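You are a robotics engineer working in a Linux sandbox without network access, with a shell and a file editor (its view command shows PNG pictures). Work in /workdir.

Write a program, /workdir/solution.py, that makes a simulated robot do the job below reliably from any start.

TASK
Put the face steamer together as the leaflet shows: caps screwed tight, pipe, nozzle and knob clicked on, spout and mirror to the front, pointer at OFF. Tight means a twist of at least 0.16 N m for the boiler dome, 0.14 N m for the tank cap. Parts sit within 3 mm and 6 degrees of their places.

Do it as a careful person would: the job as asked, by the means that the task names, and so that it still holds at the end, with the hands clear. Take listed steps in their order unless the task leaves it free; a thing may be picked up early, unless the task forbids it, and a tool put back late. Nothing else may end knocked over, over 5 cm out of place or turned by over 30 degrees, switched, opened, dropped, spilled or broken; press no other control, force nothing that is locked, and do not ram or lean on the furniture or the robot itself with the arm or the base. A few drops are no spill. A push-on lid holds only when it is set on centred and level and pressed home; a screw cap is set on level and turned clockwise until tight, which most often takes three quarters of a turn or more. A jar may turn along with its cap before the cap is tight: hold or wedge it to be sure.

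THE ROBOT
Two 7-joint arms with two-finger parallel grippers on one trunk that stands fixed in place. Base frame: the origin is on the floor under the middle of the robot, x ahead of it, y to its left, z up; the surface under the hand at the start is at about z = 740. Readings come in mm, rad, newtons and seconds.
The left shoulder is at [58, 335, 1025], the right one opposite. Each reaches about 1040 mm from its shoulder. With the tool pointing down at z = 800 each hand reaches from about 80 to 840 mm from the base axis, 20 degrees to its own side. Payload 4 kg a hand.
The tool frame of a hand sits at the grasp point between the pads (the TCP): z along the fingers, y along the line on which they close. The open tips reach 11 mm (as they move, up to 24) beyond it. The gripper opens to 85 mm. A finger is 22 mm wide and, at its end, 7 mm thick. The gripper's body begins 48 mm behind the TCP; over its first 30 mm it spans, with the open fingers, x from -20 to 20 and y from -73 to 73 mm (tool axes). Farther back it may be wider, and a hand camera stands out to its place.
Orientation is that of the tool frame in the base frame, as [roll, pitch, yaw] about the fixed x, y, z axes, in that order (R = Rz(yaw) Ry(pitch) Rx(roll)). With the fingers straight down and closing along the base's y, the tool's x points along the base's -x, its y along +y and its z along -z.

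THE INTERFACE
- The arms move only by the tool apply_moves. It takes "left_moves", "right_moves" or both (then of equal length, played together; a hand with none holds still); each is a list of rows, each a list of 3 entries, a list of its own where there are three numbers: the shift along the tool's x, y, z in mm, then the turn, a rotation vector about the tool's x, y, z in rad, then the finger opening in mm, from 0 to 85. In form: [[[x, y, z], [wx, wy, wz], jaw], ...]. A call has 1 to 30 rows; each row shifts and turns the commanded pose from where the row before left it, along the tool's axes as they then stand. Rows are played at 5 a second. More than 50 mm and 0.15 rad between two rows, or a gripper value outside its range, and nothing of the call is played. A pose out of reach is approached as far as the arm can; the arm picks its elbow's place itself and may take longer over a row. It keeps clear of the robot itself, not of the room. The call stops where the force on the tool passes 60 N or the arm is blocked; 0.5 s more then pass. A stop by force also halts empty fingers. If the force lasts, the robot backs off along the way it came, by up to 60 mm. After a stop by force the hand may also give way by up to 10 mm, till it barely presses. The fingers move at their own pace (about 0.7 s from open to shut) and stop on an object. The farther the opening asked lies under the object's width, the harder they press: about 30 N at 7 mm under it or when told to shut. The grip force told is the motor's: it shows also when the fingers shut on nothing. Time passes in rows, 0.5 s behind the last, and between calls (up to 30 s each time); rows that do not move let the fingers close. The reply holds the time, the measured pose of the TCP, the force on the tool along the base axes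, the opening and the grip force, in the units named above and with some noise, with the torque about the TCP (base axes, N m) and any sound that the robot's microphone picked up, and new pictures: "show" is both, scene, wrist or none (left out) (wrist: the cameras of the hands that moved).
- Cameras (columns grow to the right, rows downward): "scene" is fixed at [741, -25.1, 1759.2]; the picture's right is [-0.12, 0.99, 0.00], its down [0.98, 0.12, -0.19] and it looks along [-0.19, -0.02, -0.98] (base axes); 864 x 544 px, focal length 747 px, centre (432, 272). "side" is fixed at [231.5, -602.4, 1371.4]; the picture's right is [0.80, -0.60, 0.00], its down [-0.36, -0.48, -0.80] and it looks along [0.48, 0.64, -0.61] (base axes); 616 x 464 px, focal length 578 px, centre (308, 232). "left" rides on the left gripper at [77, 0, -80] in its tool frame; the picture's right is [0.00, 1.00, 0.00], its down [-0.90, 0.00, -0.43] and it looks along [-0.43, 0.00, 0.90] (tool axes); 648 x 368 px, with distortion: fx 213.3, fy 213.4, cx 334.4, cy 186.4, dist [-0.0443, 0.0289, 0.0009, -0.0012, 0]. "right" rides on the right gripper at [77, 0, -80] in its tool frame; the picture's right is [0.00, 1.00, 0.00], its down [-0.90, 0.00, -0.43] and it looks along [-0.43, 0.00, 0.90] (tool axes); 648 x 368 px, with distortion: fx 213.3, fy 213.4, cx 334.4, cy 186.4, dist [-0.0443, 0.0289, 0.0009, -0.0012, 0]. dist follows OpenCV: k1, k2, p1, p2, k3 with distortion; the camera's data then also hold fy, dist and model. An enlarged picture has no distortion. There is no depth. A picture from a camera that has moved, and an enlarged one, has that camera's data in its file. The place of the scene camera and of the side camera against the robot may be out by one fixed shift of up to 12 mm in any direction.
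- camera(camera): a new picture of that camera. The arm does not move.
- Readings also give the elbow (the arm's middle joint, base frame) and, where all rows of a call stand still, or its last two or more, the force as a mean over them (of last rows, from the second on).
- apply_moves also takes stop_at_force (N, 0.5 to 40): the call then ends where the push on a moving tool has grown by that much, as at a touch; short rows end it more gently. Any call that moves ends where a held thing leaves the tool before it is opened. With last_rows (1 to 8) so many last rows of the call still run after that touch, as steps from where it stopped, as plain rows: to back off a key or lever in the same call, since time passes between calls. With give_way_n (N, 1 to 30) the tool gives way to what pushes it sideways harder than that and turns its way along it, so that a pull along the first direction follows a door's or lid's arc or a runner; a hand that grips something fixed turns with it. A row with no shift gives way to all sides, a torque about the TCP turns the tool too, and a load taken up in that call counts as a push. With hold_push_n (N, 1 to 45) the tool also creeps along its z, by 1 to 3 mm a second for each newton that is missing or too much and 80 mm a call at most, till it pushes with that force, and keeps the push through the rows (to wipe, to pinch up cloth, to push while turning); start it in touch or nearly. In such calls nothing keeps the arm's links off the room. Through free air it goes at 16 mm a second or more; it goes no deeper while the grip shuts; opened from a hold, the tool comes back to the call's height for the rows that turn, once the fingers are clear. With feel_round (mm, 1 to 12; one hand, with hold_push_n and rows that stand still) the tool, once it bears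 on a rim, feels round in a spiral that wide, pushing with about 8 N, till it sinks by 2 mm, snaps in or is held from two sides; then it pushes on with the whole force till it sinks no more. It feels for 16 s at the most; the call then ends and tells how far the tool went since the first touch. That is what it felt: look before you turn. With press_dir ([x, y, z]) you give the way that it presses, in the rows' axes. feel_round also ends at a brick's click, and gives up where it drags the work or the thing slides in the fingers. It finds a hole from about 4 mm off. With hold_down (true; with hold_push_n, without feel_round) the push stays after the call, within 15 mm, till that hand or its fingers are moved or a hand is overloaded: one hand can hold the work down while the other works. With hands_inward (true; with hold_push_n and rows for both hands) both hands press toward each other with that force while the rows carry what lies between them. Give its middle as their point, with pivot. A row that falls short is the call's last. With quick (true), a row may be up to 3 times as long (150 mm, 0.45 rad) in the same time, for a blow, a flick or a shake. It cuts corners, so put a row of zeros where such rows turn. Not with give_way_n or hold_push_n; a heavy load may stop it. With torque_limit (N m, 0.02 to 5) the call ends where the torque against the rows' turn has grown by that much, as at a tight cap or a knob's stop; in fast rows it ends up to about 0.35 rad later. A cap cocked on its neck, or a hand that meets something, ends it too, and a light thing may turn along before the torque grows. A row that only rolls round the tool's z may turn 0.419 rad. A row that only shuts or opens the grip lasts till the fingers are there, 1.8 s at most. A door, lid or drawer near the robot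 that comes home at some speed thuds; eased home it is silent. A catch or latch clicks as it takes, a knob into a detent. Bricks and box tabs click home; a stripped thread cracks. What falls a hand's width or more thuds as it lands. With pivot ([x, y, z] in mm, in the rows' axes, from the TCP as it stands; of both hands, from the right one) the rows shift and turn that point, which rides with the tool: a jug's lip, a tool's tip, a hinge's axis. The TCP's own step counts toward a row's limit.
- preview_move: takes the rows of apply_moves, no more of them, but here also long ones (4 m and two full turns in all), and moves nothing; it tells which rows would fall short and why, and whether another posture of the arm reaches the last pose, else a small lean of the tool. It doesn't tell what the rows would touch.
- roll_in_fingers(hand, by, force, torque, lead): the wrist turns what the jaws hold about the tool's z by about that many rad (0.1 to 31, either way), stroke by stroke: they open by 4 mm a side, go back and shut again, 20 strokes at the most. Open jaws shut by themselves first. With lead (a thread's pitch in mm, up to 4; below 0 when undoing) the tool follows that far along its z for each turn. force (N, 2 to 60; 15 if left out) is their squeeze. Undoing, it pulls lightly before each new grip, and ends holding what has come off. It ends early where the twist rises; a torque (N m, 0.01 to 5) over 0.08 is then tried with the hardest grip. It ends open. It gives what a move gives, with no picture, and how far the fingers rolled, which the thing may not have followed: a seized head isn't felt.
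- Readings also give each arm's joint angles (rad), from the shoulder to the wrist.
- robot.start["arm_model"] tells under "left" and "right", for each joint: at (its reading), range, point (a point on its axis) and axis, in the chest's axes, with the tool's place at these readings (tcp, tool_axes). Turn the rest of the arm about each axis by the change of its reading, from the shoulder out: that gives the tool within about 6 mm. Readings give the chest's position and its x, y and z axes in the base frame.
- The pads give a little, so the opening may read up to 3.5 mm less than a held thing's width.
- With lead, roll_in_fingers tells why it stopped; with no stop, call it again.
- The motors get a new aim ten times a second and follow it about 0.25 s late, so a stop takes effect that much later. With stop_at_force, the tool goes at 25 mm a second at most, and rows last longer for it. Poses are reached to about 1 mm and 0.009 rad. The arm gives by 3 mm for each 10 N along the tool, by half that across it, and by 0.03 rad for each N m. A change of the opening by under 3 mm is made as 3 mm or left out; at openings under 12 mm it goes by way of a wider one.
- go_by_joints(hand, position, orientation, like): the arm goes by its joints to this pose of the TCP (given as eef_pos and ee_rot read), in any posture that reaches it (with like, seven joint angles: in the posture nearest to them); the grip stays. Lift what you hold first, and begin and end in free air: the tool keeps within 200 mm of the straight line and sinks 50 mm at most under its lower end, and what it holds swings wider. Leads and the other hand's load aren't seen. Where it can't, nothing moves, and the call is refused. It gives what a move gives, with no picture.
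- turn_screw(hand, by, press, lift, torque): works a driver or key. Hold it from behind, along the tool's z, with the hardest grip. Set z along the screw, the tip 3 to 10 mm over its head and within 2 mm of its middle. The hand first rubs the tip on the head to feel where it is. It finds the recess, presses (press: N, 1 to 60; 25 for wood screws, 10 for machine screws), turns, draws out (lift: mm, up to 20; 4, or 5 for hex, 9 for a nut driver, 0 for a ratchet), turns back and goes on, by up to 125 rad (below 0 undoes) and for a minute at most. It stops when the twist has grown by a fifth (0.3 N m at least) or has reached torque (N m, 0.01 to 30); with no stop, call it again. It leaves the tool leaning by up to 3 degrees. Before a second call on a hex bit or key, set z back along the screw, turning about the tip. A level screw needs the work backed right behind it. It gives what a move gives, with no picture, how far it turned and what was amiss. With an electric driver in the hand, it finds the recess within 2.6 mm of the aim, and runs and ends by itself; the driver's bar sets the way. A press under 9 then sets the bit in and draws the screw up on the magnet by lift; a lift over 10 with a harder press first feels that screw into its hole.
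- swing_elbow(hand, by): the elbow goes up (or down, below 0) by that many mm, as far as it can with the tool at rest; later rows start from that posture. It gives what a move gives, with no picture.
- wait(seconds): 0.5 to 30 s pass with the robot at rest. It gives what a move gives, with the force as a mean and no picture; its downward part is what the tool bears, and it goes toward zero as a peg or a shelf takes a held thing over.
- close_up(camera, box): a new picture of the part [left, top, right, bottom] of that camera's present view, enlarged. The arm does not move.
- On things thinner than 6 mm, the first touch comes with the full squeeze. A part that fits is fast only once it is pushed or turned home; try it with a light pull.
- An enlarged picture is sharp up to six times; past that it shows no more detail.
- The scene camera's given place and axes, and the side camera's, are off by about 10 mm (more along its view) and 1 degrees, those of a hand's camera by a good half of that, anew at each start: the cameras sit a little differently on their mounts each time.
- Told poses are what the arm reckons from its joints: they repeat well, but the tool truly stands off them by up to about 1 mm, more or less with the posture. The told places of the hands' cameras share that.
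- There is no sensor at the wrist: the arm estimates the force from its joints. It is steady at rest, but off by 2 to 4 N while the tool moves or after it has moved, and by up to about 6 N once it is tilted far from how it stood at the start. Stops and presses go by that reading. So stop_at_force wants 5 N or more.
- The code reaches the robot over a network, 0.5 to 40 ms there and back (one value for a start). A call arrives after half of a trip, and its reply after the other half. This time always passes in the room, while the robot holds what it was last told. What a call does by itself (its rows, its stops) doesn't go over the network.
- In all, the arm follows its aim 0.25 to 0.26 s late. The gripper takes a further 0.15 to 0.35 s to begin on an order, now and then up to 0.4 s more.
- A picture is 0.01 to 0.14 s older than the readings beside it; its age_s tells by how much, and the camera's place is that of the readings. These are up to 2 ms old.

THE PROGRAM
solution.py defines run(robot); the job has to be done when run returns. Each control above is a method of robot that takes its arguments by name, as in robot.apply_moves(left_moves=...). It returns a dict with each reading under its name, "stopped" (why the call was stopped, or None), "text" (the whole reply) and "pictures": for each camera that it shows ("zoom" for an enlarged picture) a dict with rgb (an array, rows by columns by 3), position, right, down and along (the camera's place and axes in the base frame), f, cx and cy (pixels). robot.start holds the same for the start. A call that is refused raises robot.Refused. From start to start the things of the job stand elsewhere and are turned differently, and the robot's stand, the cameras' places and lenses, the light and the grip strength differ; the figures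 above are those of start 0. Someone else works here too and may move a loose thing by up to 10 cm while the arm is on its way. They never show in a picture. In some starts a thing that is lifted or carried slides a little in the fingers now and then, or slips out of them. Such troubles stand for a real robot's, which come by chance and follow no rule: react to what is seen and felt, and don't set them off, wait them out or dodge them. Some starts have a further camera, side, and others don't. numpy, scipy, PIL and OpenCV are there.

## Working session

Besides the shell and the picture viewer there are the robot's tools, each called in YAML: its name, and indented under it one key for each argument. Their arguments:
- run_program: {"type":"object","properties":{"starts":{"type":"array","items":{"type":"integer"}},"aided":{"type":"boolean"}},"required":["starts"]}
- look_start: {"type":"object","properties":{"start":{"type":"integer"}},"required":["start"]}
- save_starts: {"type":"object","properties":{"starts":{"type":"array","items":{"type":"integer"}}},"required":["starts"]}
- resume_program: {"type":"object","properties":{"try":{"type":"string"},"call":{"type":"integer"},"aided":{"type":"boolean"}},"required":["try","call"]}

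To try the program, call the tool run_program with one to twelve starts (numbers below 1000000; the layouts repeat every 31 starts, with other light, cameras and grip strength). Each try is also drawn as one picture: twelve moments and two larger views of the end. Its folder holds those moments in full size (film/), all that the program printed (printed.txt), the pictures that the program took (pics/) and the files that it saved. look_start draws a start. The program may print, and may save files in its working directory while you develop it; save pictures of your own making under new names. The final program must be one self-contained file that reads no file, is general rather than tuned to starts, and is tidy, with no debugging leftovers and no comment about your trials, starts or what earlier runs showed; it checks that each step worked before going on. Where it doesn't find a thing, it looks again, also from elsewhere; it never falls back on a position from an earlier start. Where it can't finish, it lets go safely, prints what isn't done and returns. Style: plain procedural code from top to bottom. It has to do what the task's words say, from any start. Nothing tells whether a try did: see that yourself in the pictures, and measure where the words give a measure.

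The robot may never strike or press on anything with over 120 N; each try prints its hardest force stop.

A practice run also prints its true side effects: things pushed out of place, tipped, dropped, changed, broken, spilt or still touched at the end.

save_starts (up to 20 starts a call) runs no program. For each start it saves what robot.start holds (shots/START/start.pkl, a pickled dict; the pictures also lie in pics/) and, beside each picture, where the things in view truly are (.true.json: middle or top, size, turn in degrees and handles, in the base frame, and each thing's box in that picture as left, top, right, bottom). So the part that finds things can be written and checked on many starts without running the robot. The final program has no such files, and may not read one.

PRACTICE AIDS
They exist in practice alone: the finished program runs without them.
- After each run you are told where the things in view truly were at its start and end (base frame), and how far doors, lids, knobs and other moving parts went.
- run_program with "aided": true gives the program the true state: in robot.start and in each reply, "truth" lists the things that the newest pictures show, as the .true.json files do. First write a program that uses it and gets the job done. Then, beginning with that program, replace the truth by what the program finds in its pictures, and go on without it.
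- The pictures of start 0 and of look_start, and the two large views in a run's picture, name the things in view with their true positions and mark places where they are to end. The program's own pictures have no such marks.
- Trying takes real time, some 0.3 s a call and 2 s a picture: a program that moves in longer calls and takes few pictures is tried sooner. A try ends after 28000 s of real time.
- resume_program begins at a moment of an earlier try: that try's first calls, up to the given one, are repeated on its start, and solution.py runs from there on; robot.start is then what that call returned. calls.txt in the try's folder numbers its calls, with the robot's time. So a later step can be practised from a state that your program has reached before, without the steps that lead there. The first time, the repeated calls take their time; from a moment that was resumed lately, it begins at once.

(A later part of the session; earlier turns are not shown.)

```bash
cd /workdir && cat src/g_job.py
```

```text
# --------------------------------------------------------------------------------- planning

def height_of(name, pose):
    """The z of the part's highest point."""
    return place(pose, SHAPES[name]['points'])[:, 2].max()


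def top_grips(arm, name):
    """The grips from above with which a part is seated.

    A grip's frame lies between the pads, in the part's frame, with y along the line of closing;
    its grasp is the tool's pose there. The part looks the same to it after each of the turns.
    """
    part, grips = PARTS[name], []
    for spin, slant, lean in product(part.spins, part.slants, part.leans):
        frame = shift(z=np.mean(part.zone)) @ turn('y', slant) @ turn('z', spin) @ shift(y=arm.side * part.offset)
        beyond = (np.ptp(part.zone) / 2 - 8 * abs(np.sin(np.radians(lean)))) / np.cos(np.radians(lean))
        grasp = frame @ turn('y', -lean) @ DOWN @ shift(z=beyond - tip_reach(part.width))
        grips.append((frame, grasp, lean, (abs(lean) + abs(slant)) / 10))
    frames, grasps, leans, costs = map(np.array, zip(*grips))
    return [Record(arm=arm, width=part.width, frames=frames, grasps=grasps, leans=leans, costs=costs, seats=True,
                   turns=turns(range(0, 360, part.symmetry or 10)))]


def side_grips(arm, name):
    """Further grips for a part that has fallen: across it or from end to end, at any lean."""
    part, points, length = PARTS[name], SHAPES[name]['points'], length_of(SHAPES[name])
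    spins, kinds = turns([0] if part.round else range(0, part.symmetry, 90)), []
    if part.offset:
        # A soft ring is taken by a stretch of its wall.
        points = points[arm.side * points[:, 1] > part.offset - 3]
    clasps = [(shift(z=length / 2) @ turn('x', side), 2) for side in (90, -90)]
    clasps += [(shift(z=0.45 * length) @ spin, 1) for spin in spins]
    clasps += [(shift(z=np.mean(part.zone)) @ turn('y', slant) @ spin, 0) for spin in spins for slant in part.slants]
    for frame, cost in clasps:
        _, across, along = place(inverse(frame), points).T
        across = across if cost == 2 else across[abs(along) < 5]
        width, frame = np.ptp(across), frame @ shift(y=across.min() + np.ptp(across) / 2)
        leans, asides, beyonds = np.array([*product(range(-175, 180, 10), (0, -7, 7), (12, 6, 2))]).T
        steps = np.c_[asides, 0 * asides, beyonds - tip_reach(np.clip(width, 0, 85)), np.zeros((len(leans), 3))]
        grasps = frame @ nudge(np.outer(-leans, np.eye(6)[4])) @ DOWN @ nudge(steps)
        x, y, z = np.moveaxis(place(inverse(grasps), points[::3]), -1, 0)
        in_the_way = ((abs(x) < 12) & (abs(y) > width / 2 + 2) & (z < tip_reach(np.clip(width, 0, 85)))) | (z < -42)
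        free = ~(in_the_way & (abs(x) < 60)).any(axis=1)
        if 5 < width < 73 and free.any():
            kinds.append(Record(arm=arm, width=width, frames=np.array([frame] * free.sum()), grasps=grasps[free],
                                leans=leans[free], costs=(2 + cost + abs(asides) / 7 + 4 / beyonds)[free],
                                seats=name == 'mirror' and cost == 0,
                                turns=turns(range(0, 360, 10 if part.round else part.symmetry))))
    return kinds


def tool_costs(arm, tools, rise, opening, maps):
    """How awkward tool poses are that are come down to from rise above; inf if impossible."""
    costs = np.full(tools.shape[:-2], np.inf)
    able = (tools[..., 2, 2] < -0.38) & (abs(tools[..., 2, 1]) < 0.6)
    tools, raised = tools[able], (tools + np.multiply.outer(rise, shift(z=1) - np.eye(4)))[able]
    spare, wound = np.minimum(spare_reach(arm, tools), spare_reach(arm, raised)), winding(arm, tools)
    bends, wrists = (wrist_bend(arm, tools), wrist_bend(arm, raised)), to_wrist(arm, tools)
    cost = (np.interp(spare, [5, 20, 50], [5, 1, 0], left=np.inf)
            + np.interp(wound, [-5, 15, 40, 70, 145, 245], [6, 0.5, 0, 0.2, 2, 5], left=np.inf, right=np.inf)
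            + np.interp(np.minimum(*bends), [15, 35], [5, 0], left=np.inf)
            + np.interp(np.maximum(*bends), [95, 112], [0, 5], right=np.inf)
            + np.interp(norm(wrists, axis=-1), [300, 380], [5, 0], left=np.inf)
            + np.interp(wrists[:, 0], [130, 220], [5, 0], left=np.inf)
            + np.interp(tools[:, 2, 2], [-0.8, -0.38], [0, 2]) + 4 * tools[:, 2, 1] ** 2)
    for failed in arm.failed:
        cost += 5 * np.exp(-(((tools - failed) * [2.7, 2.7, 2.7, 0.02]) ** 2).sum(axis=(-1, -2)))
    hand = hand_points(opening)
    points = place(tools[cost < np.inf], hand)
    unseen = ((points[..., 0] > job.far_edge + 10) & (points[..., 2] < TABLE + 170)).any(axis=-1)
    near = [(dips(heights, points) + margin * (hand[:, 2] < -40)).max(axis=-1) > 0 for margin, heights in maps.items()]
    cost[cost < np.inf] += np.where(unseen | near[0], np.inf, 6 * near[1] + 1.5 * near[2])
    costs[able] = cost
    return costs


def stage_poses(name):
    """Poses, most on the free table in front of the housing, in which the part can be taken anew."""
    spots = [job.housing @ shift(x, -220) for x in (0, -90, 90)]
    spot = max(spots, key=lambda s: min([130] + [gap(s, p) for other, p in job.loose.items() if other != name]))
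    spot = shift(*spot[:2, 3], TABLE)
    if name == 'mirror':
        return [job.housing @ PARTS[name].seat @ turn('z', 180)] + [spot @ rest for rest in attitudes(name, [90], 12)]
    return [spot @ rest for rest in attitudes(name, [0, 90] + [180] * (name != 'nozzle'), 12)]


def cheapest_plan(name, kinds, stages, maps):
    """The first move on the easiest way from where the part is, by any of the stages, to its seat."""
    part, source, seat = PARTS[name], job.loose[name], job.housing @ PARTS[name].seat
    poses = np.array([source, shift(z=part.rests) @ seat] + stages)
    seated = np.array([False] + [gap(pose, seat) < 1 for pose in poses[1:]])
    rises = np.where(seated, part.entry + 25 - part.rests, np.maximum(TABLE + 85 - poses[:, 2, 3], 40))
    tables = []
    for kind in kinds:
        tools = poses[:, None, None] @ kind.turns[:, None] @ kind.grasps
        table = tool_costs(kind.arm, tools, rises[:, None, None], kind.width + 8, maps) + kind.costs / 2
        if part.finish == 'screw':
            table[1] += sum(np.isinf(np.roll(table[1], k, axis=0)) / abs(k) for k in range(-6, 7) if k)
        table[seated & (not kind.seats)] = np.inf
        tables.append(table)
    costs, remaining = np.hstack([table.min(axis=1) for table in tables]), np.full(len(poses), np.inf)
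    remaining[1] = 0
    for _ in range(3):
        onward = (costs + remaining[:, None]).min(axis=0)
        remaining[2:] = (costs[2:] + onward + 6).min(axis=1)
    number = (costs[0] + onward).argmin()
    cost, goal = costs[0, number] + onward[number], (costs[:, number] + remaining).argmin()
    for kind, table in zip(kinds, tables):
        if number < len(kind.grasps):
            break
        number -= len(kind.grasps)
    before, after = kind.turns[table[[0, goal], :, number].argmin(axis=1)]
    turned = after @ inverse(before)
    return Record(cost=cost, name=name, part=part, arm=kind.arm, width=kind.width, lean=kind.leans[number],
                  frame=before @ kind.frames[number], grasp=before @ kind.grasps[number], source=source,
                  turned=inverse(seat) @ poses[goal] @ turned if goal > 1 else turned,
                  stage=None if seated[goal] else poses[goal] @ turned, backwards=goal > 1 and seated[goal])


def make_plan(name):
    """How to bring a part to its seat: directly, or by way of the table for a better grip."""
    maps = height_maps(name, (2, 5, 10))
    job.far_edge = max(place(pose, shape['points'])[:, 0].max() for shape, pose in things())
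    kinds = [kind for arm in job.arms for kind in top_grips(arm, name)]
    plan = cheapest_plan(name, kinds, [], maps)
    if plan.cost > 12:
        kinds += [kind for arm in job.arms for kind in side_grips(arm, name)]
        plan = cheapest_plan(name, kinds, stage_poses(name), maps)
    debug_plan(plan)  #D
    if plan.cost == np.inf:
        raise Unfinished(f'no hand can bring the {name} to its place')
    return plan


def way_out(tool):
    """The direction nearest to straight up in which the open fingers slide off what is between them."""
    return unit([0, 0, 1] - tool[2, 1] * tool[:3, 1])


def hover(plan, pose, clearance):
    """The tool's pose on its way to the part at pose, that far over the part's top."""
    tool = pose @ plan.grasp
    return over(tool, plan.arm.opening, height_of(plan.name, pose) + clearance, way_out(tool))


def seat_of(plan, height=0.0):
    return shift(z=height) @ job.housing @ plan.part.seat @ plan.turned


def height_over_seat(plan, pose):
    return pose[2, 3] - seat_of(plan)[2, 3]


# ------------------------------------------------------------------------- taking and giving

def holding(arm):
    resisted = job.readings[arm.name + '_grip_force'] > 1.5 or grip_width(arm) > arm.opening + 0.9
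    return resisted and max(arm.width - 7, 0.5 * arm.width) < grip_width(arm) < arm.width + 3


def held_pose(arm):
    return tool_pose(arm) @ inverse(arm.grasp)


def bring_to(arm, pose, **options):
    """Move straight until the held part has that pose. Tells if the move was stopped."""
    return move(arm, pose @ arm.grasp, **options)


def let_go(plan, pose):
    """Open the fingers a little and draw them up off the part, which rests at pose."""
    arm = plan.arm
    set_opening(arm, max(plan.width + 9, 16, arm.opening))
    arm.held = None
    move(arm, over(tool_pose(arm), arm.opening, height_of(plan.name, pose) + 14, way_out(tool_pose(arm))))


def grip(plan, pose):
    """Come down on the part from just above it and close the fingers. Tells if they hold it."""
    arm, tool = plan.arm, pose @ plan.grasp
    roomy = tool_costs(arm, tool[None], 0, plan.width + 12, height_maps(plan.name, (3, 4, 5)))[0] < np.inf
    arm.opening = plan.width + (12 if roomy else 8)
    move(arm, hover(plan, pose, 6), still=3)
    if move(arm, tool, pitch=5, stop_at_force=9):
        if norm((tool_pose(arm) - tool)[:3, 3]) > 3:
            return False
        move(arm, shift(z=1.5) @ tool_pose(arm))
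    set_opening(arm, plan.width - plan.part.squeeze)
    found = inverse(pose) @ tool_pose(arm)
    arm.held, arm.width, arm.grasp = plan.name, plan.width, found @ shift(y=found[:3, 1] @ (plan.grasp - found)[:3, 3])
    debug('  grip', grip_width(arm), job.readings[arm.name + '_grip_force'], step_of(inverse(tool) @ tool_pose(arm)))  #D
    return holding(arm)


def take(name):
    """Look, plan and pick the part up. Returns the plan, or None if the part is not in the hand."""
    find_parts(name)
    plan, pose = make_plan(name), job.loose[name]
    arm = plan.arm
    tallest = max(height_of(other, at) for other, at in job.loose.items() if other in (name, 'tank', 'dome', 'filter'))
    arm.opening = 85
    high = over(pose @ plan.grasp, 85, max(tallest + 15, height_of(name, pose) + 45))
    high = shift(*-25 * unit(np.r_[high[:2, 3] - arm.shoulder[:2], 0])) @ high
    travel(arm, shift(z=lift_needed(arm, high)) @ high)
    check_parts(arm, look(arm, np.vstack([around(pose, 95, 50), *round_part(name, pose, 10)])), pose[:2, 3], 140)
    if job.missing or norm(step_of(inverse(pose) @ job.loose[name])) > 10:
        return None

    pose, arm.opening = job.loose[name], max(plan.width + 12, 40)
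    if travel(arm, hover(plan, pose, 14)):
        pose, score = refit(look(arm, round_part(name, pose, 12)), name, pose)
        debug('  hover %.2f' % score, step_of(inverse(job.loose[name]) @ pose), truth_error(name, pose))  #D
        del job.loose[name]
        if score > 0.8 * plan.part.likeness:
            plan.source, gripped = pose, grip(plan, pose)
            if gripped:
                move(arm, shift(*28 * way_out(tool_pose(arm))) @ tool_pose(arm), pitch=9, still=0)
                if holding(arm):
                    return plan
            let_go(plan, pose)
            if gripped:
                return None
    arm.failed.append(pose @ plan.grasp)


def measure_grip(plan, target, others=()):
    """See how the part sits in the fingers, where it may have slid.

    Returns the view, which also shows the target, or None if the part cannot be made out.
    """
    arm, play, shape = plan.arm, plan.part.play, SHAPES[plan.name]
    pose = held_pose(arm)
    frame = pose @ plan.frame
    view = look(arm, np.vstack([place(pose, shape['points']), around(target, 45)]))

    def merit(entry):
        step = step_of(inverse(frame) @ entry[0] @ inverse(pose) @ frame)
        debug('  held %.2f' % entry[1], step)  #D
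        return entry[1] - min(0.035 * norm(step[:3]) + 0.01 * norm(step[3:]), 0.12)

    fits = [fit([view], shape, pose, np.minimum(play, [0.3, 0.3, 0.15, 1, 1, 1]), frame, others, tries=0),
            fit([view], shape, pose, play, frame, others, tries=6)]
    if max(quality for _, quality in fits) < 0.45:
        fits += [fit([view], shape, shift(*-sunk * way_out(tool_pose(arm))) @ pose,
                     np.multiply(play, [2, 1, 1, 1, 1.5, 1]), frame, others, tries=8) for sunk in (9, 20)]
    pose, quality = max(fits, key=merit)
    debug_fit(view, plan.name, shape, pose, others, quality)  #D
    debug('       chose %.2f' % quality, 'w', grip_width(arm), truth_error(plan.name, pose))  #D
    if quality > 0.28:
        arm.grasp = inverse(pose) @ tool_pose(arm)
        return view


def set_down(plan, target):
    """Put the held part down at target, on the table or where it came from, and see how it has come to rest."""
    arm, name = plan.arm, plan.name
    if holding(arm):
        travel(arm, shift(z=40) @ target @ arm.grasp)
    if holding(arm):
        measure_grip(plan, target)
        bring_to(arm, shift(z=20) @ target)
    if holding(arm):
        bring_to(arm, shift(z=-2) @ target, pitch=3, stop_at_force=6)
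        debug('  set down', step_of(inverse(target) @ held_pose(arm)))  #D
        trace(name, target)
        let_go(plan, target)
        hunt(name, first=job.traces[name][:1])
    else:
        trace(name, held_pose(arm))
        arm.held = None


def line_up(plan):
    """Hold the part just over its seat, by sight. Tells if it got there."""
    arm, entry = plan.arm, plan.part.entry
    for _ in range(6):
        if not holding(arm):
            return False
        view = measure_grip(plan, seat_of(plan, entry))
        if view is None:
            move(arm, shift(z=8) @ tool_pose(arm))
        elif refit_housing(view, [(SHAPES[plan.name], held_pose(arm))]):
            off = step_of(inverse(seat_of(plan, entry + 9)) @ held_pose(arm))
            bring_to(arm, seat_of(plan, entry + 9), pitch=8)
            if norm(off[:2]) < 2 and norm(off[3:]) < 2 and abs(off[2]) < 5:
                return True
        elif not find_housing(arm) or not travel(arm, seat_of(plan, entry + 25) @ arm.grasp):
            return False
    return False


def insert(plan):
    """Lower the held part into its seat, trying round about where it catches.

    Tells if it went in as far as it goes by itself.
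    """
    arm, part = plan.arm, plan.part
    depth = {'drop': part.rests, 'screw': part.rests - 2}.get(part.finish, -1.5)

    def height():
        return height_over_seat(plan, held_pose(arm))

    if not travel(arm, seat_of(plan, part.entry + 25) @ arm.grasp):
        return False
    for radius, force in ((0, 8), (0, 13), (1, 9), (2, 9)):
        if not line_up(plan):
            return False
        debug('  aim', step_of(inverse(seat_of(plan)) @ held_pose(arm)))  #D
        for angle in range(0, 360, 60) if radius else [0]:
            aside = shift(*radius * turn('z', angle)[:2, 0])
            # Two short steps down take up the play in the joints before the part touches.
            for above in (6, 3):
                bring_to(arm, aside @ seat_of(plan, part.entry + above), still=0)
            stopped = bring_to(arm, aside @ seat_of(plan, depth), pitch=4, stop_at_force=force)
            debug('  down', step_of(inverse(seat_of(plan)) @ held_pose(arm)), job.readings[arm.name + '_wrist_force'])  #D
            if stopped and holding(arm) and height() < part.rests + 10:
                measure_grip(plan, seat_of(plan, part.entry), things())
            if not holding(arm):
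                return False
            if height() < part.rests + 2.2:
                return True
            move(arm, shift(z=max(part.entry + 9 - height(), 3)) @ tool_pose(arm), pitch=6, still=0)
    return False


# -------------------------------------------------------------------------------- fastening

TIGHT, TWIST_NOISE, THREAD_PITCH = 0.16, 0.06, 3


def twist_on(arm):
    return job.readings[arm.name + '_wrist_torque'][2]


def screw_on(plan, height):
    """Turn the held cap clockwise from that height over its place, stroke by stroke. Tells if it has become tight.

    The twist that it withstands is what the wrist is relieved of when the fingers open. As that
    reading is rough, it counts only once the thread is used up, and it has to exceed the twist
    asked for by a wide margin, or several times over.
    """
    arm, part, seat = plan.arm, plan.part, seat_of(plan)
    seat[:3, 3] = held_pose(arm)[:3, 3]
    thread, wide = 360 * max(height, 0) / THREAD_PITCH, part.width + 18

    def tool_at(angle, turned):
        return shift(z=-THREAD_PITCH * min(turned, thread) / 360 - 1.2) @ seat @ turn('z', angle) @ arm.grasp

    def room(direction):
        tools = np.array([tool_at(direction * angle, thread) for angle in range(7, 176, 7)])
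        free = tool_costs(arm, tools, 0, wide, height_maps(plan.name, (2, 4, 6))) < np.inf
        free &= (winding(arm, tools) > 5) & (spare_reach(arm, tools) > min(18, 0.6 * spare_reach(arm, tool_pose(arm))))
        return direction * 7 * int(np.r_[free, False].argmin())

    low, high = room(-1), room(1)
    angle, turned, excess, stopped = 0, 0, 0, False
    for _ in range(50):
        end = max(low, angle - 10) if stopped else low
        stroke = [tool_at(a, turned + angle - a) for a in [*range(angle - 7, end, -7), end, end, end]]
        stopped = play(arm, stroke, in_touch=True, torque_limit=1.0 if stopped else 0.3)
        reached = wrap(yaw_of(inverse(seat) @ held_pose(arm))) if stopped else end
        turned, angle, twist = turned + angle - reached, round(reached), twist_on(arm)
        debug('  stroke', (low, high), 'turned %.0f' % turned, 'off', step_of(inverse(tool_at(angle, turned)) @ tool_pose(arm))[:3], job.readings[arm.name + '_wrist_torque'], job.readings[arm.name + '_wrist_force'], grip_width(arm))  #D
        if not holding(arm):
            break
        set_opening(arm, wide)
        debug('     twist %.2f' % (twist - twist_on(arm)), job.readings[arm.name + '_wrist_torque'], job.readings[arm.name + '_wrist_force'], debug_screw(plan))  #D
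        if not stopped and turned > thread - 27:
            excess = max(0, excess + twist - twist_on(arm) - TIGHT - TWIST_NOISE)
        if excess > 0.2 or turned > thread + 500:
            break
        back = min(high, max(low + 10, angle) if stopped else low + 175)
        play(arm, [tool_at(a, turned) for a in [*range(angle, back, 7), back, back]], in_touch=True)
        debug('     back', step_of(inverse(tool_at(back, turned)) @ tool_pose(arm))[:3])  #D
        set_opening(arm, part.width - part.squeeze)
        angle = back
    return excess > 0.2


def press_home(plan, force):
    """Press down on a part that lies on its seat, with the tips of the fingers."""
    arm, (opening, height), seat = plan.arm, plan.part.press, seat_of(plan)
    edge = shift(-10 * np.sign(plan.lean), 0, -tip_reach(opening))
    tool = seat @ turn('z', yaw_of(plan.frame)) @ shift(z=height) @ turn('y', -plan.lean) @ DOWN @ edge
    above = over(tool, opening, height_of(plan.name, seat) + plan.part.rests + 4)
    if gap(tool_pose(arm), above) > 30:
        travel(arm, shift(z=20) @ above)
    arm.opening = opening
    move(arm, above, still=4)
    move(arm, shift(z=-0.65 * force) @ tool, pitch=2.5, stop_at_force=force)
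    debug('  press', step_of(inverse(tool) @ tool_pose(arm)), job.readings[arm.name + '_wrist_force'])  #D
    # Fingers that straddle a neck may have pinched it, so they ease off and open before they rise.
    move(arm, shift(z=0.5) @ tool_pose(arm), still=0, in_touch=True)
    set_opening(arm, 1.5 * opening)
    move(arm, shift(z=6) @ above, still=0, in_touch=True)
    set_opening(arm, 70)


def back_against_socket(plan):
    """Set the mirror's stem against the back wall of its socket, so that it leans as little as it can."""
    back = shift(*1.2 * job.housing[:3, 1])
    for goal in (seat_of(plan, 5), back @ seat_of(plan, 5), back @ seat_of(plan, 2), back @ seat_of(plan, -0.7)):
        bring_to(plan.arm, goal, pitch=3, still=0)


def work_in_place(plan, pose):
    """Do what is left to do for a part that is held on its seat at pose, and let go of it."""
    arm = plan.arm
    if holding(arm):
        if plan.part.finish == 'screw':
            plan.tight = screw_on(plan, height_over_seat(plan, pose))
        elif plan.name == 'mirror':
            back_against_socket(plan)
        elif job.snapped and plan.part.symmetry == 360:
            bring_to(arm, pose @ turn('z', yaw_of(inverse(pose) @ seat_of(plan))), torque_limit=0.3)
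    let_go(plan, pose)


def rework(plan, pose):
    """Take hold again of a part that is on its seat but loose, turned or leaning."""
    plan.arm.opening = plan.width + 12
    if travel(plan.arm, hover(plan, pose, 14)):
        grip(plan, pose)
        work_in_place(plan, pose)


def sits_right(plan, pose):
    seat, shape, slack = seat_of(plan), SHAPES[plan.name], 1.3 if plan.name == 'cucumber' else 1
    off = step_of(inverse(seat) @ pose)
    sideways = max(norm(off[:2]), norm((middle_of(shape, pose) - middle_of(shape, seat))[:2]))
    return sideways < 2.5 * slack and abs(off[2]) < 2.8 * slack and norm(off[3:5]) < 4.5 * slack and abs(off[5]) < 3.5


def check_seat(plan):
    """Look at the part on its seat, if need be from other sides too.

    Returns its pose, or None if it is not there, and whether it sits right.
    """
    arm, name, shape = plan.arm, plan.name, SHAPES[plan.name]
    seen, needed = None, 0.7 * plan.part.likeness
    for swing in (None, 20, 100, 60):
        if swing:
            job.loose[name] = seat_of(plan, 10)
            aim_camera(arm, seat_of(plan, plan.part.entry), 230, swing)
            del job.loose[name]
        view = look(arm, np.vstack([place(seat_of(plan), shape['points']), around(seat_of(plan, plan.part.entry), 50)]))
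        if not refit_housing(view, [(shape, seat_of(plan))]) and swing == 20 and find_housing(arm):
            continue
        seat = seat_of(plan)
        home, home_score = refit(view, name, seat, [0.5, 0.5, 0.7, 1, 1, 3])
        raised, score = refit(view, name, shift(z=7) @ seat, [1.5, 1.5, 4, 4, 4, 4])
        debug('  check %.2f/%.2f' % (home_score, score), step_of(inverse(seat) @ home), step_of(inverse(seat) @ raised), truth_error(name, seat))  #D
        pose, score = (raised, score) if score > 1.15 * home_score else (home, home_score)
        if score > needed:
            seen, needed = pose, max(needed, 0.85 * score)
            if sits_right(plan, pose):
                return pose, True
    return seen, False


def finish(plan):
    """Fasten the inserted part, let go of it and see that it sits right. Tells if it can be left so."""
    name, part, plan.tight = plan.name, plan.part, False
    work_in_place(plan, seat_of(plan, part.rests))
    trace(name, seat_of(plan))
    for force in (25, 32, 40, 40):
        if part.finish == 'drop' or (part.finish == 'snap' and not job.snapped):
            press_home(plan, 8 if part.finish == 'drop' else force)
        pose, right = check_seat(plan)
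        fast = plan.tight or (part.finish == 'snap' and job.snapped)
        threaded = part.finish == 'screw' and pose is not None and height_over_seat(plan, pose) < part.rests - 1.2
        done = right and (fast or part.finish in ('set', 'drop'))
        if done or pose is None or plan.tight or not (part.press or threaded or name == 'mirror'):
            break
        if fast or threaded or name == 'mirror':
            rework(plan, pose)
    if (done or fast or threaded) and not plan.backwards:
        job.fitted[name] = part.seat @ plan.turned
        print(f'The {name} is', 'in place.' if done else 'on, but may not sit right or tight.')
    elif pose is not None:
        note(name, pose)
    return name in job.fitted


def assemble(name):
    """Fit one part, taking it anew as often as it is lost or found out of place."""
    job.alarms = []
    for arm in job.arms:
        arm.failed = []
    for _ in range(20):
        plan = take(name)
        if plan is None:
            continue
        arm, job.snapped = plan.arm, False
        if plan.stage is not None:
            set_down(plan, plan.stage)
        elif insert(plan) or (not holding(arm) and gap(held_pose(arm), seat_of(plan)) < 10):
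            if finish(plan):
                return
        else:
            if holding(arm):
                arm.failed.append(seat_of(plan) @ plan.grasp)
            set_down(plan, plan.source)
    raise Unfinished(f'the {name} could not be fitted')


def prepare():
    """Find the housing, the trays and the parts, and calibrate the hands' cameras."""
    if debug_resume(): return  #D
    for arm in job.arms:
        unwind(arm)
    seen_from_above = find_housing_and_trays()
    for arm in job.arms:
        calibrate(arm)
        survey(np.argmin([gap(tray, shift(*arm.shoulder)) for tray in job.trays]))
    job.scene.pose = job.housing @ inverse(seen_from_above) @ job.scene.pose
    paint_out_parts()
    find_parts('mirror')


def run(robot):
    vars(job).update(robot=robot, readings=dict(robot.start), housing=None, trays=[], loose={}, fitted={},
                     traces={}, missing=[], alarms=[], snapped=False)
    job.arms = [make_arm('left', 1), make_arm('right', -1)]
    try:
        prepare()
        for name in PARTS:
            if name in job.fitted: continue  #D
            debug_state(name)  #D
            assemble(name)
    except Unfinished as reason:
        print(f'Stopped: {reason}. Not fitted:', ', '.join(name for name in PARTS if name not in job.fitted))
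    for arm in job.arms:
        park(arm)
    debug_end()  #D
```

```bash
cd /workdir && cat src/c_kit.py src/d_vision.py
```

```text
# ---------------------------------------------------------------------------------- the kit

def rounded(r, z, dr, dz):
    """Profile points of a quarter ellipse from (r, z) to (r - dr, z + dz)."""
    return [(r - dr + dr * np.cos(a), z + dz * np.sin(a)) for a in np.linspace(0, np.pi / 2, 6)]


TABLE, TRAY_FLOOR, DECK = 740, 4, 52
TANK_AT, BOILER_AT, KNOB_AT = shift(55, 22), shift(-52, 15), shift(-58, -50)
VIAL_AT, BATTERY_AT, MIRROR_AT = shift(0, -46), shift(60, -46), shift(2, 60)
SPOUT = shift(z=24.8) @ turn('x', 72)
DISC = shift(z=125) @ turn('x', 90)

TRAY = solid('blue', [(14, 0), (14, 12), (10, 12), (10, TRAY_FLOOR), (0, TRAY_FLOOR)], (106, 131), 16, spacing=6)
HOUSING = joined(
    solid('white', [(22.4, 0)] + rounded(22.4, DECK - 4, 4, 4) + [(0, DECK)], (82.6, 52.6), 32, spacing=4),
    solid('copper', [(25.4, DECK), (25.4, 63.5), (21.6, 63.5), (21.6, 26)], pose=BOILER_AT),
    solid('steel', [(4, DECK), (4, 61), (3, 62), (0, 62)], sides=16, pose=KNOB_AT),
    *[patch('black', size, at @ shift(z=DECK)) for size, at in (
        ((52.8, 52.8), TANK_AT), ((46.8, 18.8), BATTERY_AT), ((10.6, 6.6), MIRROR_AT), ((20.4,), VIAL_AT))])
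SHAPES = dict(
    tank=joined(solid('glass', [(0, 0), (2.7, 0), (5.3, 2.6), (5.3, 80), (0, 80)], (20.3, 20.3), 16),
                solid('glass', [(16.8, 80), (16.8, 92), (12.6, 92), (12.6, 80)])),
    cup=solid('steel', [(0, 0), (18.8, 0), (20.85, 2), (20.85, 55.9), (17.95, 55.3), (17.95, 4)]),
    filter=joined(solid('white', [(0, 0), (9, 0), (11, 2), (11, 61)]),
                  solid('yellow', [(0, 61), (15.4, 61), (15.4, 71), (0, 71)])),
    ring=solid('orange', [(22.1, 0), (25.5, 0), (25.5, 8.1), (22.2, 8.1), (21.6, 7.5), (21.6, 0.5), (22.1, 0)]),
    basket=solid('teal', [(0, 0), (15.7, 0), (17.2, 1.5), (17.2, 20.5), (21, 20.5), (21, 30.9), (15.6, 30.9),
                          (14.1, 29.5), (14.1, 4)]),
    cucumber=joined(solid('green', [(10, 0), (11.4, 0.3), (11.9, 1.3), (11.9, 38.7), (11.4, 39.7), (10, 40)]),
                    patch('pale', [20], shift(z=40)), patch('pale', [20], turn('x', 180))),
    cap=solid('teal', [(0, 24), (17.6, 24), (17.6, 0), (22.2, 0), (22.2, 26.5), (20.7, 28), (0, 28)]),
    dome=joined(solid('white', [(26.4, 50), (26.4, 0), (30, 0), (30, 56), (27, 62.8), (15.4, 62.8), (15.4, 77.5), (13.9, 79),
                                (10.85, 79), (10.85, 59)]), solid('copper', [(30.2, 3.4), (30.2, 10.9)])),
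    knob=joined(solid('teal', [(4.4, 10), (4.4, 0.5), (14, 0.5), (14, 15.6), (12.5, 17.1), (0, 17.1)]),
                patch('white', (12.5, 2.9), shift(6.1, 0, 17.85))),
    vial=joined(solid('brown', [(0, 0), (8.7, 0), (9.7, 1), (9.7, 33.8), (7.4, 35.4)]),
                solid('black', [(7.4, 35.4), (7.4, 47), (6.4, 48), (0, 48)])),
    battery=joined(solid('black', [(0, 0), (0.1, 0), (1.5, 1.5), (1.5, 54.8), (0.3, 56), (0, 56)], (21.2, 7.35), 16),
                   *[edgeless(patch('lettering', (30, 9), side @ shift(0, -8.9, 44.5) @ turn('x', 90)))
                     for side in turns((0, 180))]),
    pipe=solid('copper', [(16, 30), (16, 0), (19.8, 0), (19.8, 39.9), (12.9, 39.9), (12.9, 52.5), (11.4, 54), (8.85, 54),
                          (8.85, 20)]),
    nozzle=joined(solid('white', [(13.5, 15), (13.5, 0), (21, 0)] + rounded(21, 33.8, 13.2, 9.3) + [(0, 43.1)]),
                  solid('teal', [(10.9, 12), (13.9, 37.9), (12.9, 38.9), (10.5, 38.9)], pose=SPOUT),
                  patch('black', [21], SPOUT @ shift(z=38.9))),
    mirror=joined(block('shiny', (9.5, 5.6, 97)), patch('shiny', [51.8], DISC @ shift(z=4.4)),
                  solid('teal', [(0, -5), (28, -5), (29, -4), (29, 3.3), (28, 4.3), (25.9, 4.3)], pose=DISC)))


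def kit_part(seat, entry, width, zone, symmetry=0, spins=(0,), **special):
    """What the robot needs to know about a part besides its shape.

    seat      its place on the housing
    entry     how far above that place it can first touch its seat
    width     its width between the pads, and zone the heights at which they may touch it
    symmetry  the turn after which it is the same again (0: round)
    spins     the turns of the tool against the part at which it can be gripped, but for that symmetry
    round     whether its outline is round, and reversible whether it may go in upside down
    leans     the angles from the vertical at which the tool can take it
    slants    the angles from the horizontal at which the fingers can close on it
    offset    how far from its axis it is gripped
    squeeze   how far under its width the jaws are told to close
    play      how far it may slide and turn in the fingers
    stands    its height over the tray
    likeness  the least score of a true sighting
    finish    whether it is only set in, dropped on, screwed or snapped
    rests     how far above its place it may come to rest before that
    press     the opening of the fingers that press it home, and the height at which they touch it
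    """
    usual = dict(leans=(0, 8, 15, 22, 30, -12, -22), slants=(0,), offset=0, squeeze=8,
                 play=(2, 0.3, 3.5, 0.4, 4, 0.5), stands=0, likeness=0.2, finish='set', rests=0, press=None,
                 round=symmetry == 0, reversible=False)
    return Record(seat=seat, entry=entry, width=width, zone=zone, symmetry=symmetry, spins=spins, **{**usual, **special})


# In the order of the leaflet. The housing's front is its -y side, and OFF lies along its x.
PARTS = dict(
    cup=kit_part(BOILER_AT @ shift(z=26), 37.5, 41.8, (40, 56), likeness=0.24),
    tank=kit_part(TANK_AT @ shift(z=32), 20, 51.6, (52, 80), 90, likeness=0.15),
    filter=kit_part(TANK_AT @ shift(z=63.5), 60.5, 31, (61.7, 71)),
    ring=kit_part(BOILER_AT @ shift(z=64), 18, 6.4, (2.8, 8), leans=(0,), offset=23, squeeze=6.4,
                  play=(1.5, 1, 1.5, 5, 5, 0.5), stands=7.5, finish='drop', rests=15.7, press=(45, 8.1), reversible=True),
    basket=kit_part(BOILER_AT @ shift(z=61.7), 20.5, 42, (21.3, 31), likeness=0.25),
    cucumber=kit_part(BOILER_AT @ shift(z=66), 27, 24, (28.5, 38.5), squeeze=2, likeness=0.17, reversible=True),
    dome=kit_part(BOILER_AT @ shift(z=52.7), 53.5, 60, (32, 56), finish='screw', rests=4.5),
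    cap=kit_part(TANK_AT @ shift(z=112), 23, 44.6, (6, 26), likeness=0.25, finish='screw', rests=4.5),
    knob=kit_part(KNOB_AT @ shift(z=52.2), 10, 28, (3.5, 16), 360, range(0, 360, 10), round=True,
                  play=(2, 0.3, 3, 0.4, 4, 4), likeness=0.16, finish='snap', rests=3, press=(0, 17.8)),
    vial=kit_part(VIAL_AT @ shift(z=32), 20, 19.6, (22, 34), likeness=0.15),
    battery=kit_part(BATTERY_AT @ shift(z=26), 26, 45.6, (32, 55), 180, (90,)),
    pipe=kit_part(BOILER_AT @ shift(z=115.8), 16, 39.8, (14, 40), likeness=0.17, finish='snap', rests=6,
                  press=(29, 39.9)),
    nozzle=kit_part(BOILER_AT @ shift(z=155.8), 14, 42, (10, 34), 360,
                    [side + aside for side in (90, 270) for aside in range(-24, 25, 8)],
                    play=(2, 0.3, 3, 0.4, 4, 4), finish='snap', rests=6, press=(0, 43.1)),
    mirror=kit_part(MIRROR_AT @ shift(z=32), 20, 58, (113, 137), 360, (90, 270), play=(2, 0.3, 3, 1.5, 3, 1.5),
                    leans=(0, 8, 15, -8, -15, -22), slants=(0, 10, 18, 25, 32, -10, -20, -32), likeness=0.17))

# --------------------------------------------------------------------------------- pictures

def make_view(picture, mount=np.eye(4), white=None):
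    """Prepare a picture for fitting.

    mount corrects the camera's told pose and white its colour cast; if that is not known yet,
    the brightest things in the picture are taken to be white.
    """
    u, _, vt = np.linalg.svd(np.c_[picture['right'], picture['down'], picture['along']])
    told = shift(*picture['position'])
    told[:3, :3] = u @ vt
    light = cv2.GaussianBlur((picture['rgb'].astype(np.float32) / 255) ** 2.2, (0, 0), 0.9)
    level = (cv2.GaussianBlur(light.mean(axis=2), (0, 0), 5)[..., None] + 0.004) ** 0.7
    gx, gy = (cv2.Sobel(light, -1, dx, 1 - dx, scale=0.125) / level for dx in (1, 0))
    tensor = np.dstack([(gx * gx).sum(2), (gx * gy).sum(2), (gy * gy).sum(2)])
    energy = tensor[..., 0] + tensor[..., 2]
    floor = max(0.018 ** 2, 6 * np.median(energy))
    lines = np.dstack([tensor[..., 0] - tensor[..., 2], 2 * tensor[..., 1]]) / (energy + floor)[..., None]
    if white is None:
        white = np.median(light[light[..., 1] >= np.percentile(light[..., 1], 93)], axis=0)
    red, green, blue = np.log(light * (white[1] / white) + 0.01).transpose(2, 0, 1)
    brightness = (red + green + blue) / 3
    hues = np.dstack([red - green, blue - green, brightness - np.median(brightness)])
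    return Record(told=told, pose=told @ mount, f=picture['f'], hues=hues, white=white, tensor=tensor, floor=floor,
                  centre=np.array([picture['cx'], picture['cy']]) - 0.5, lines=lines.astype(np.float32),
                  size=np.array(light.shape[1::-1]), margin=-4, blurred={}, blockers=[])


def project(view, pose, points):
    """Pixels of points given in the frame(s) pose."""
    seen = place(inverse(view.pose) @ pose, points)
    return seen[..., :2] / np.maximum(seen[..., 2:], 1) * view.f + view.centre


def sample(image, pixels):
    flat = pixels.reshape(-1, pixels.shape[-2], 2).astype(np.float32)
    values = cv2.remap(image, flat, None, cv2.INTER_LINEAR, borderMode=cv2.BORDER_CONSTANT)
    return values.reshape(pixels.shape[:-1] + (-1,))


def in_sight(view, shape, pose, points, others):
    """Which of a thing's points lie in the picture and are not hidden."""
    seen = (abs(project(view, pose, points) - view.size / 2) < view.size / 2 + view.margin).all(axis=1)
    for blocker, frame in [(shape, pose)] + view.blockers + list(others):
        back = inverse(frame)
        seen[seen] = ~hidden(place(back @ pose, points[seen]), (back @ view.pose)[:3, 3], blocker)
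    return seen


def unobstructed(view):
    """The view as if it had no border and nothing stood in front."""
    return Record(**{**vars(view), 'margin': np.inf, 'blockers': []})


def thinned(indices, most):
    return indices if len(indices) <= most else np.random.default_rng(0).choice(indices, most, replace=False)


def outline(view, shape, pose, others=(), most=900):
    """Samples of the creases and contours of a thing that the view shows."""
    to_eye = (inverse(pose) @ view.pose)[:3, 3] - shape['points']
    one, other = (np.einsum('ij,ij->i', shape[side], to_eye) for side in ('one', 'other'))
    crease = 1 - np.einsum('ij,ij->i', shape['one'], shape['other'])
    contour = one * other <= 0
    chosen = thinned(np.flatnonzero((contour | (crease > 0.2)) & ((one > 0) | (other > 0))), most)
    chosen = chosen[in_sight(view, shape, pose, shape['points'][chosen], others)]
    points = shape['points'][chosen]
    run = project(view, pose, points + 0.1 * shape['tangents'][chosen]) - project(view, pose, points)
    weights = norm(run, axis=1) * 10 * shape['lengths'][chosen] * np.where(contour, 1, 0.6 * crease)[chosen]
    return Record(points=points, normals=unit(run[:, ::-1] * [1, -1]), weights=weights)


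def edge_scores(view, edges, poses, blur):
    """For each pose, the share of the outline that lies on picture edges of its direction."""
    if len(edges.points) < 5:
        return np.zeros(poses.shape[:-2])
    if blur not in view.blurred:
        view.blurred[blur] = cv2.GaussianBlur(view.lines, (0, 0), blur) * max(1, blur / 2)
    nx, ny = edges.normals.T
    seen = sample(view.blurred[blur], project(view, poses, edges.points))
    match = np.clip(seen[..., 0] * (nx * nx - ny * ny) + seen[..., 1] * 2 * nx * ny, -0.3, 1)
    return match @ edges.weights / edges.weights.sum()


def colour_scores(view, shape, pose, poses, others=(), most=400):
    """For each of the poses near pose, the share of the surface that has its colour."""
    facing = np.einsum('ij,ij->i', shape['spot_normals'], unit((inverse(pose) @ view.pose)[:3, 3] - shape['spots']))
    chosen = thinned(np.flatnonzero(facing > 0.15), most)
    chosen = chosen[in_sight(view, shape, pose, shape['spots'][chosen], others)]
    if len(chosen) < 5:
        return np.zeros(poses.shape[:-2])
    hues, scores = sample(view.hues, project(view, poses, shape['spots'][chosen])), 1
    for colour in np.unique(shape['spot_colours'][chosen]):
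        weights = facing[chosen] * (shape['spot_colours'][chosen] == colour) / facing[chosen].sum()
        match = np.exp(-0.5 * (((hues - COLOURS[colour][:3]) / COLOURS[colour][3:]) ** 2).sum(axis=-1))
        scores = scores * (match @ weights / weights.sum() + 0.01) ** weights.sum()
    return scores


def match_edges(view, edges, pose, reach):
    """The picture edge next to each outline sample, within reach pixels, and its strength."""
    pixels = project(view, pose, edges.points)
    offsets = np.arange(-reach - 1, reach + 1.01, 0.5)
    tensor = sample(view.tensor, pixels[:, None] + offsets[:, None] * edges.normals[:, None])
    nx, ny = edges.normals.T[..., None]
    across = tensor[..., 0] * nx * nx + 2 * tensor[..., 1] * nx * ny + tensor[..., 2] * ny * ny
    power = np.maximum(across - 3 * (tensor[..., 0] + tensor[..., 2] - across), 0)
    before, here, after = np.sqrt(across[:, :-4]), np.sqrt(across[:, 2:-2]), np.sqrt(across[:, 4:])
    peak = (across[:, 2:-2] >= across[:, 1:-3]) & (across[:, 2:-2] >= across[:, 3:-1])
    strength = peak * power[:, 2:-2] / (power[:, 2:-2] + view.floor)
    pick = np.arange(len(pixels)), (strength * np.exp(-(offsets[2:-2] / reach) ** 2)).argmax(axis=1)
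    bend = np.minimum(before[pick] - 2 * here[pick] + after[pick], -1e-9)
    offset = offsets[2:-2][pick[1]] + np.clip(0.5 * (before[pick] - after[pick]) / bend, -0.7, 0.7)
    return pixels + offset[:, None] * edges.normals, strength[pick]


def refine(views, shape, pose_of, step, spread, others):
    """Move a thing by Gauss-Newton steps until its outline lies on the pictures' edges."""
    probes = np.vstack([np.zeros(6), 0.01 * np.eye(6)])
    for reach in (6, 4, 3, 2, 2, 2):
        if reach in (6, 3):
            outlines = [outline(view, shape, pose_of(step), others) for view in views]
        poses = pose_of(step + probes)
        hessian, gradient, matched, total = np.diag(spread ** -2.0), -step / spread ** 2, 0, 0
        for view, edges in zip(views, outlines):
            if len(edges.points) < 5:
                continue
            found, strength = match_edges(view, edges, poses[0], reach)
            errors = ((found - project(view, poses, edges.points)) * edges.normals).sum(axis=2)
            slopes = (errors[0] - errors[1:]) / 0.01
            weights = edges.weights * strength / (1 + (errors[0] / (0.35 * reach)) ** 2)
            hessian = hessian + slopes * weights @ slopes.T / 15
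            gradient = gradient + slopes * weights @ errors[0] / 15
            matched, total = matched + weights.sum(), total + edges.weights.sum()
        step = step + np.linalg.solve(hessian, gradient)
    return step, matched / max(total, 200)


def fit(views, shape, pose, spread, frame=None, others=(), tries=5):
    """The pose that best explains the views, and the share of the outline it explains.

    spread tells how far the thing may be off pose, as a step in the axes of frame.
    """
    frame = pose if frame is None else frame
    spread, rest = np.maximum(spread, 1e-3), inverse(frame) @ pose

    def pose_of(step):
        return frame @ nudge(step) @ rest

    starts = [np.zeros(6)]
    if tries:
        steps = np.random.default_rng(0).uniform(-2.2, 2.2, (3000, 6)) * spread
        poses, marks = pose_of(steps), shape['points'][thinned(np.arange(len(shape['points'])), 12)]
        scores = sum(edge_scores(view, outline(view, shape, pose, others, 220 // len(views)), poses, 3) for view in views)
        pixels = np.hstack([project(view, poses, marks) for view in views])
        for _ in range(tries):
            best = scores.argmax()
            starts.append(steps[best])
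            scores[np.abs(pixels - pixels[best]).max(axis=(1, 2)) < 7] = -np.inf
    results = [refine(views, shape, pose_of, step, spread, others) for step in starts]
    step, quality = max(results, key=lambda r: r[1] - 0.004 * ((r[0] / spread) ** 2).sum())
    return pose_of(step), quality


def best_yaw(view, shape, pose, others=()):
    """The thing turned about its axis so that it looks most like the picture."""
    poses = [pose @ turn('z', yaw) for yaw in range(0, 360, 10)]
    return max(poses, key=lambda p: edge_scores(view, outline(view, shape, p, others), p, 2)
               + colour_scores(view, shape, p, p, others))


def search(view, shape, rests, middle, reach, ground, slack, count=4):
    """Look for a thing that rests in one of the given attitudes on the ground around middle.

    slack tells by how much its height, tilt and yaw may differ from those of the attitudes.
    Returns (score, pose) of the best few fits, best first.
    """
    size = np.ptp(shape['points'], axis=0)[:2].max()
    distance = norm(view.pose[:3, 3] - [*middle, TABLE])
    pitch = max(size / 12, 3)
    cells = int(0.2 * distance / pitch)
    tiles = int(np.ceil(reach / pitch / (2 * cells + 1) - 0.5))
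    blur = int(np.clip(0.6 * pitch * view.f / distance, 2, 12))
    offsets = np.mgrid[-cells:cells + 1, -cells:cells + 1].reshape(2, -1).T * pitch
    whole, trials = unobstructed(view), []
    for corner in np.mgrid[-tiles:tiles + 1, -tiles:tiles + 1].reshape(2, -1).T * (2 * cells + 1) * pitch:
        spots = middle + (corner + offsets)[norm(corner + offsets, axis=1) <= reach]
        spots = np.c_[spots, ground(spots)]
        spots = spots[(abs(project(view, np.eye(4), spots) - view.size / 2) < view.size / 2 + 20).all(axis=1)]
        for rest in rests if len(spots) else ():
            pose, poses = shift(*spots.mean(axis=0)) @ rest, nudge(np.c_[spots, 0 * spots]) @ rest
            colours = colour_scores(whole, shape, pose, poses, most=60)
            likely = np.argsort(-colours)[:400]
            scores = colours[likely] * edge_scores(view, outline(whole, shape, pose, most=110), poses[likely], blur)
            trials += [(scores[k], spots[likely[k]], poses[likely[k]]) for k in np.argsort(-scores)[:20]]
    found = []
    while trials and len(found) < count:
        _, spot, pose = max(trials, key=lambda trial: trial[0])
        trials = [trial for trial in trials
                  if norm(trial[1] - spot) > size / 2 or (trial[2] * pose)[:3, :3].sum() < 2.5]
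        spread = [0.7 * pitch, 0.7 * pitch, slack[0], slack[1], slack[1], slack[2]]
        pose, quality = fit([view], shape, pose, spread, shift(*middle_of(shape, pose)), tries=2)
        found.append((quality * colour_scores(view, shape, pose, pose), pose))
    return sorted(found, key=lambda entry: -entry[0])
```

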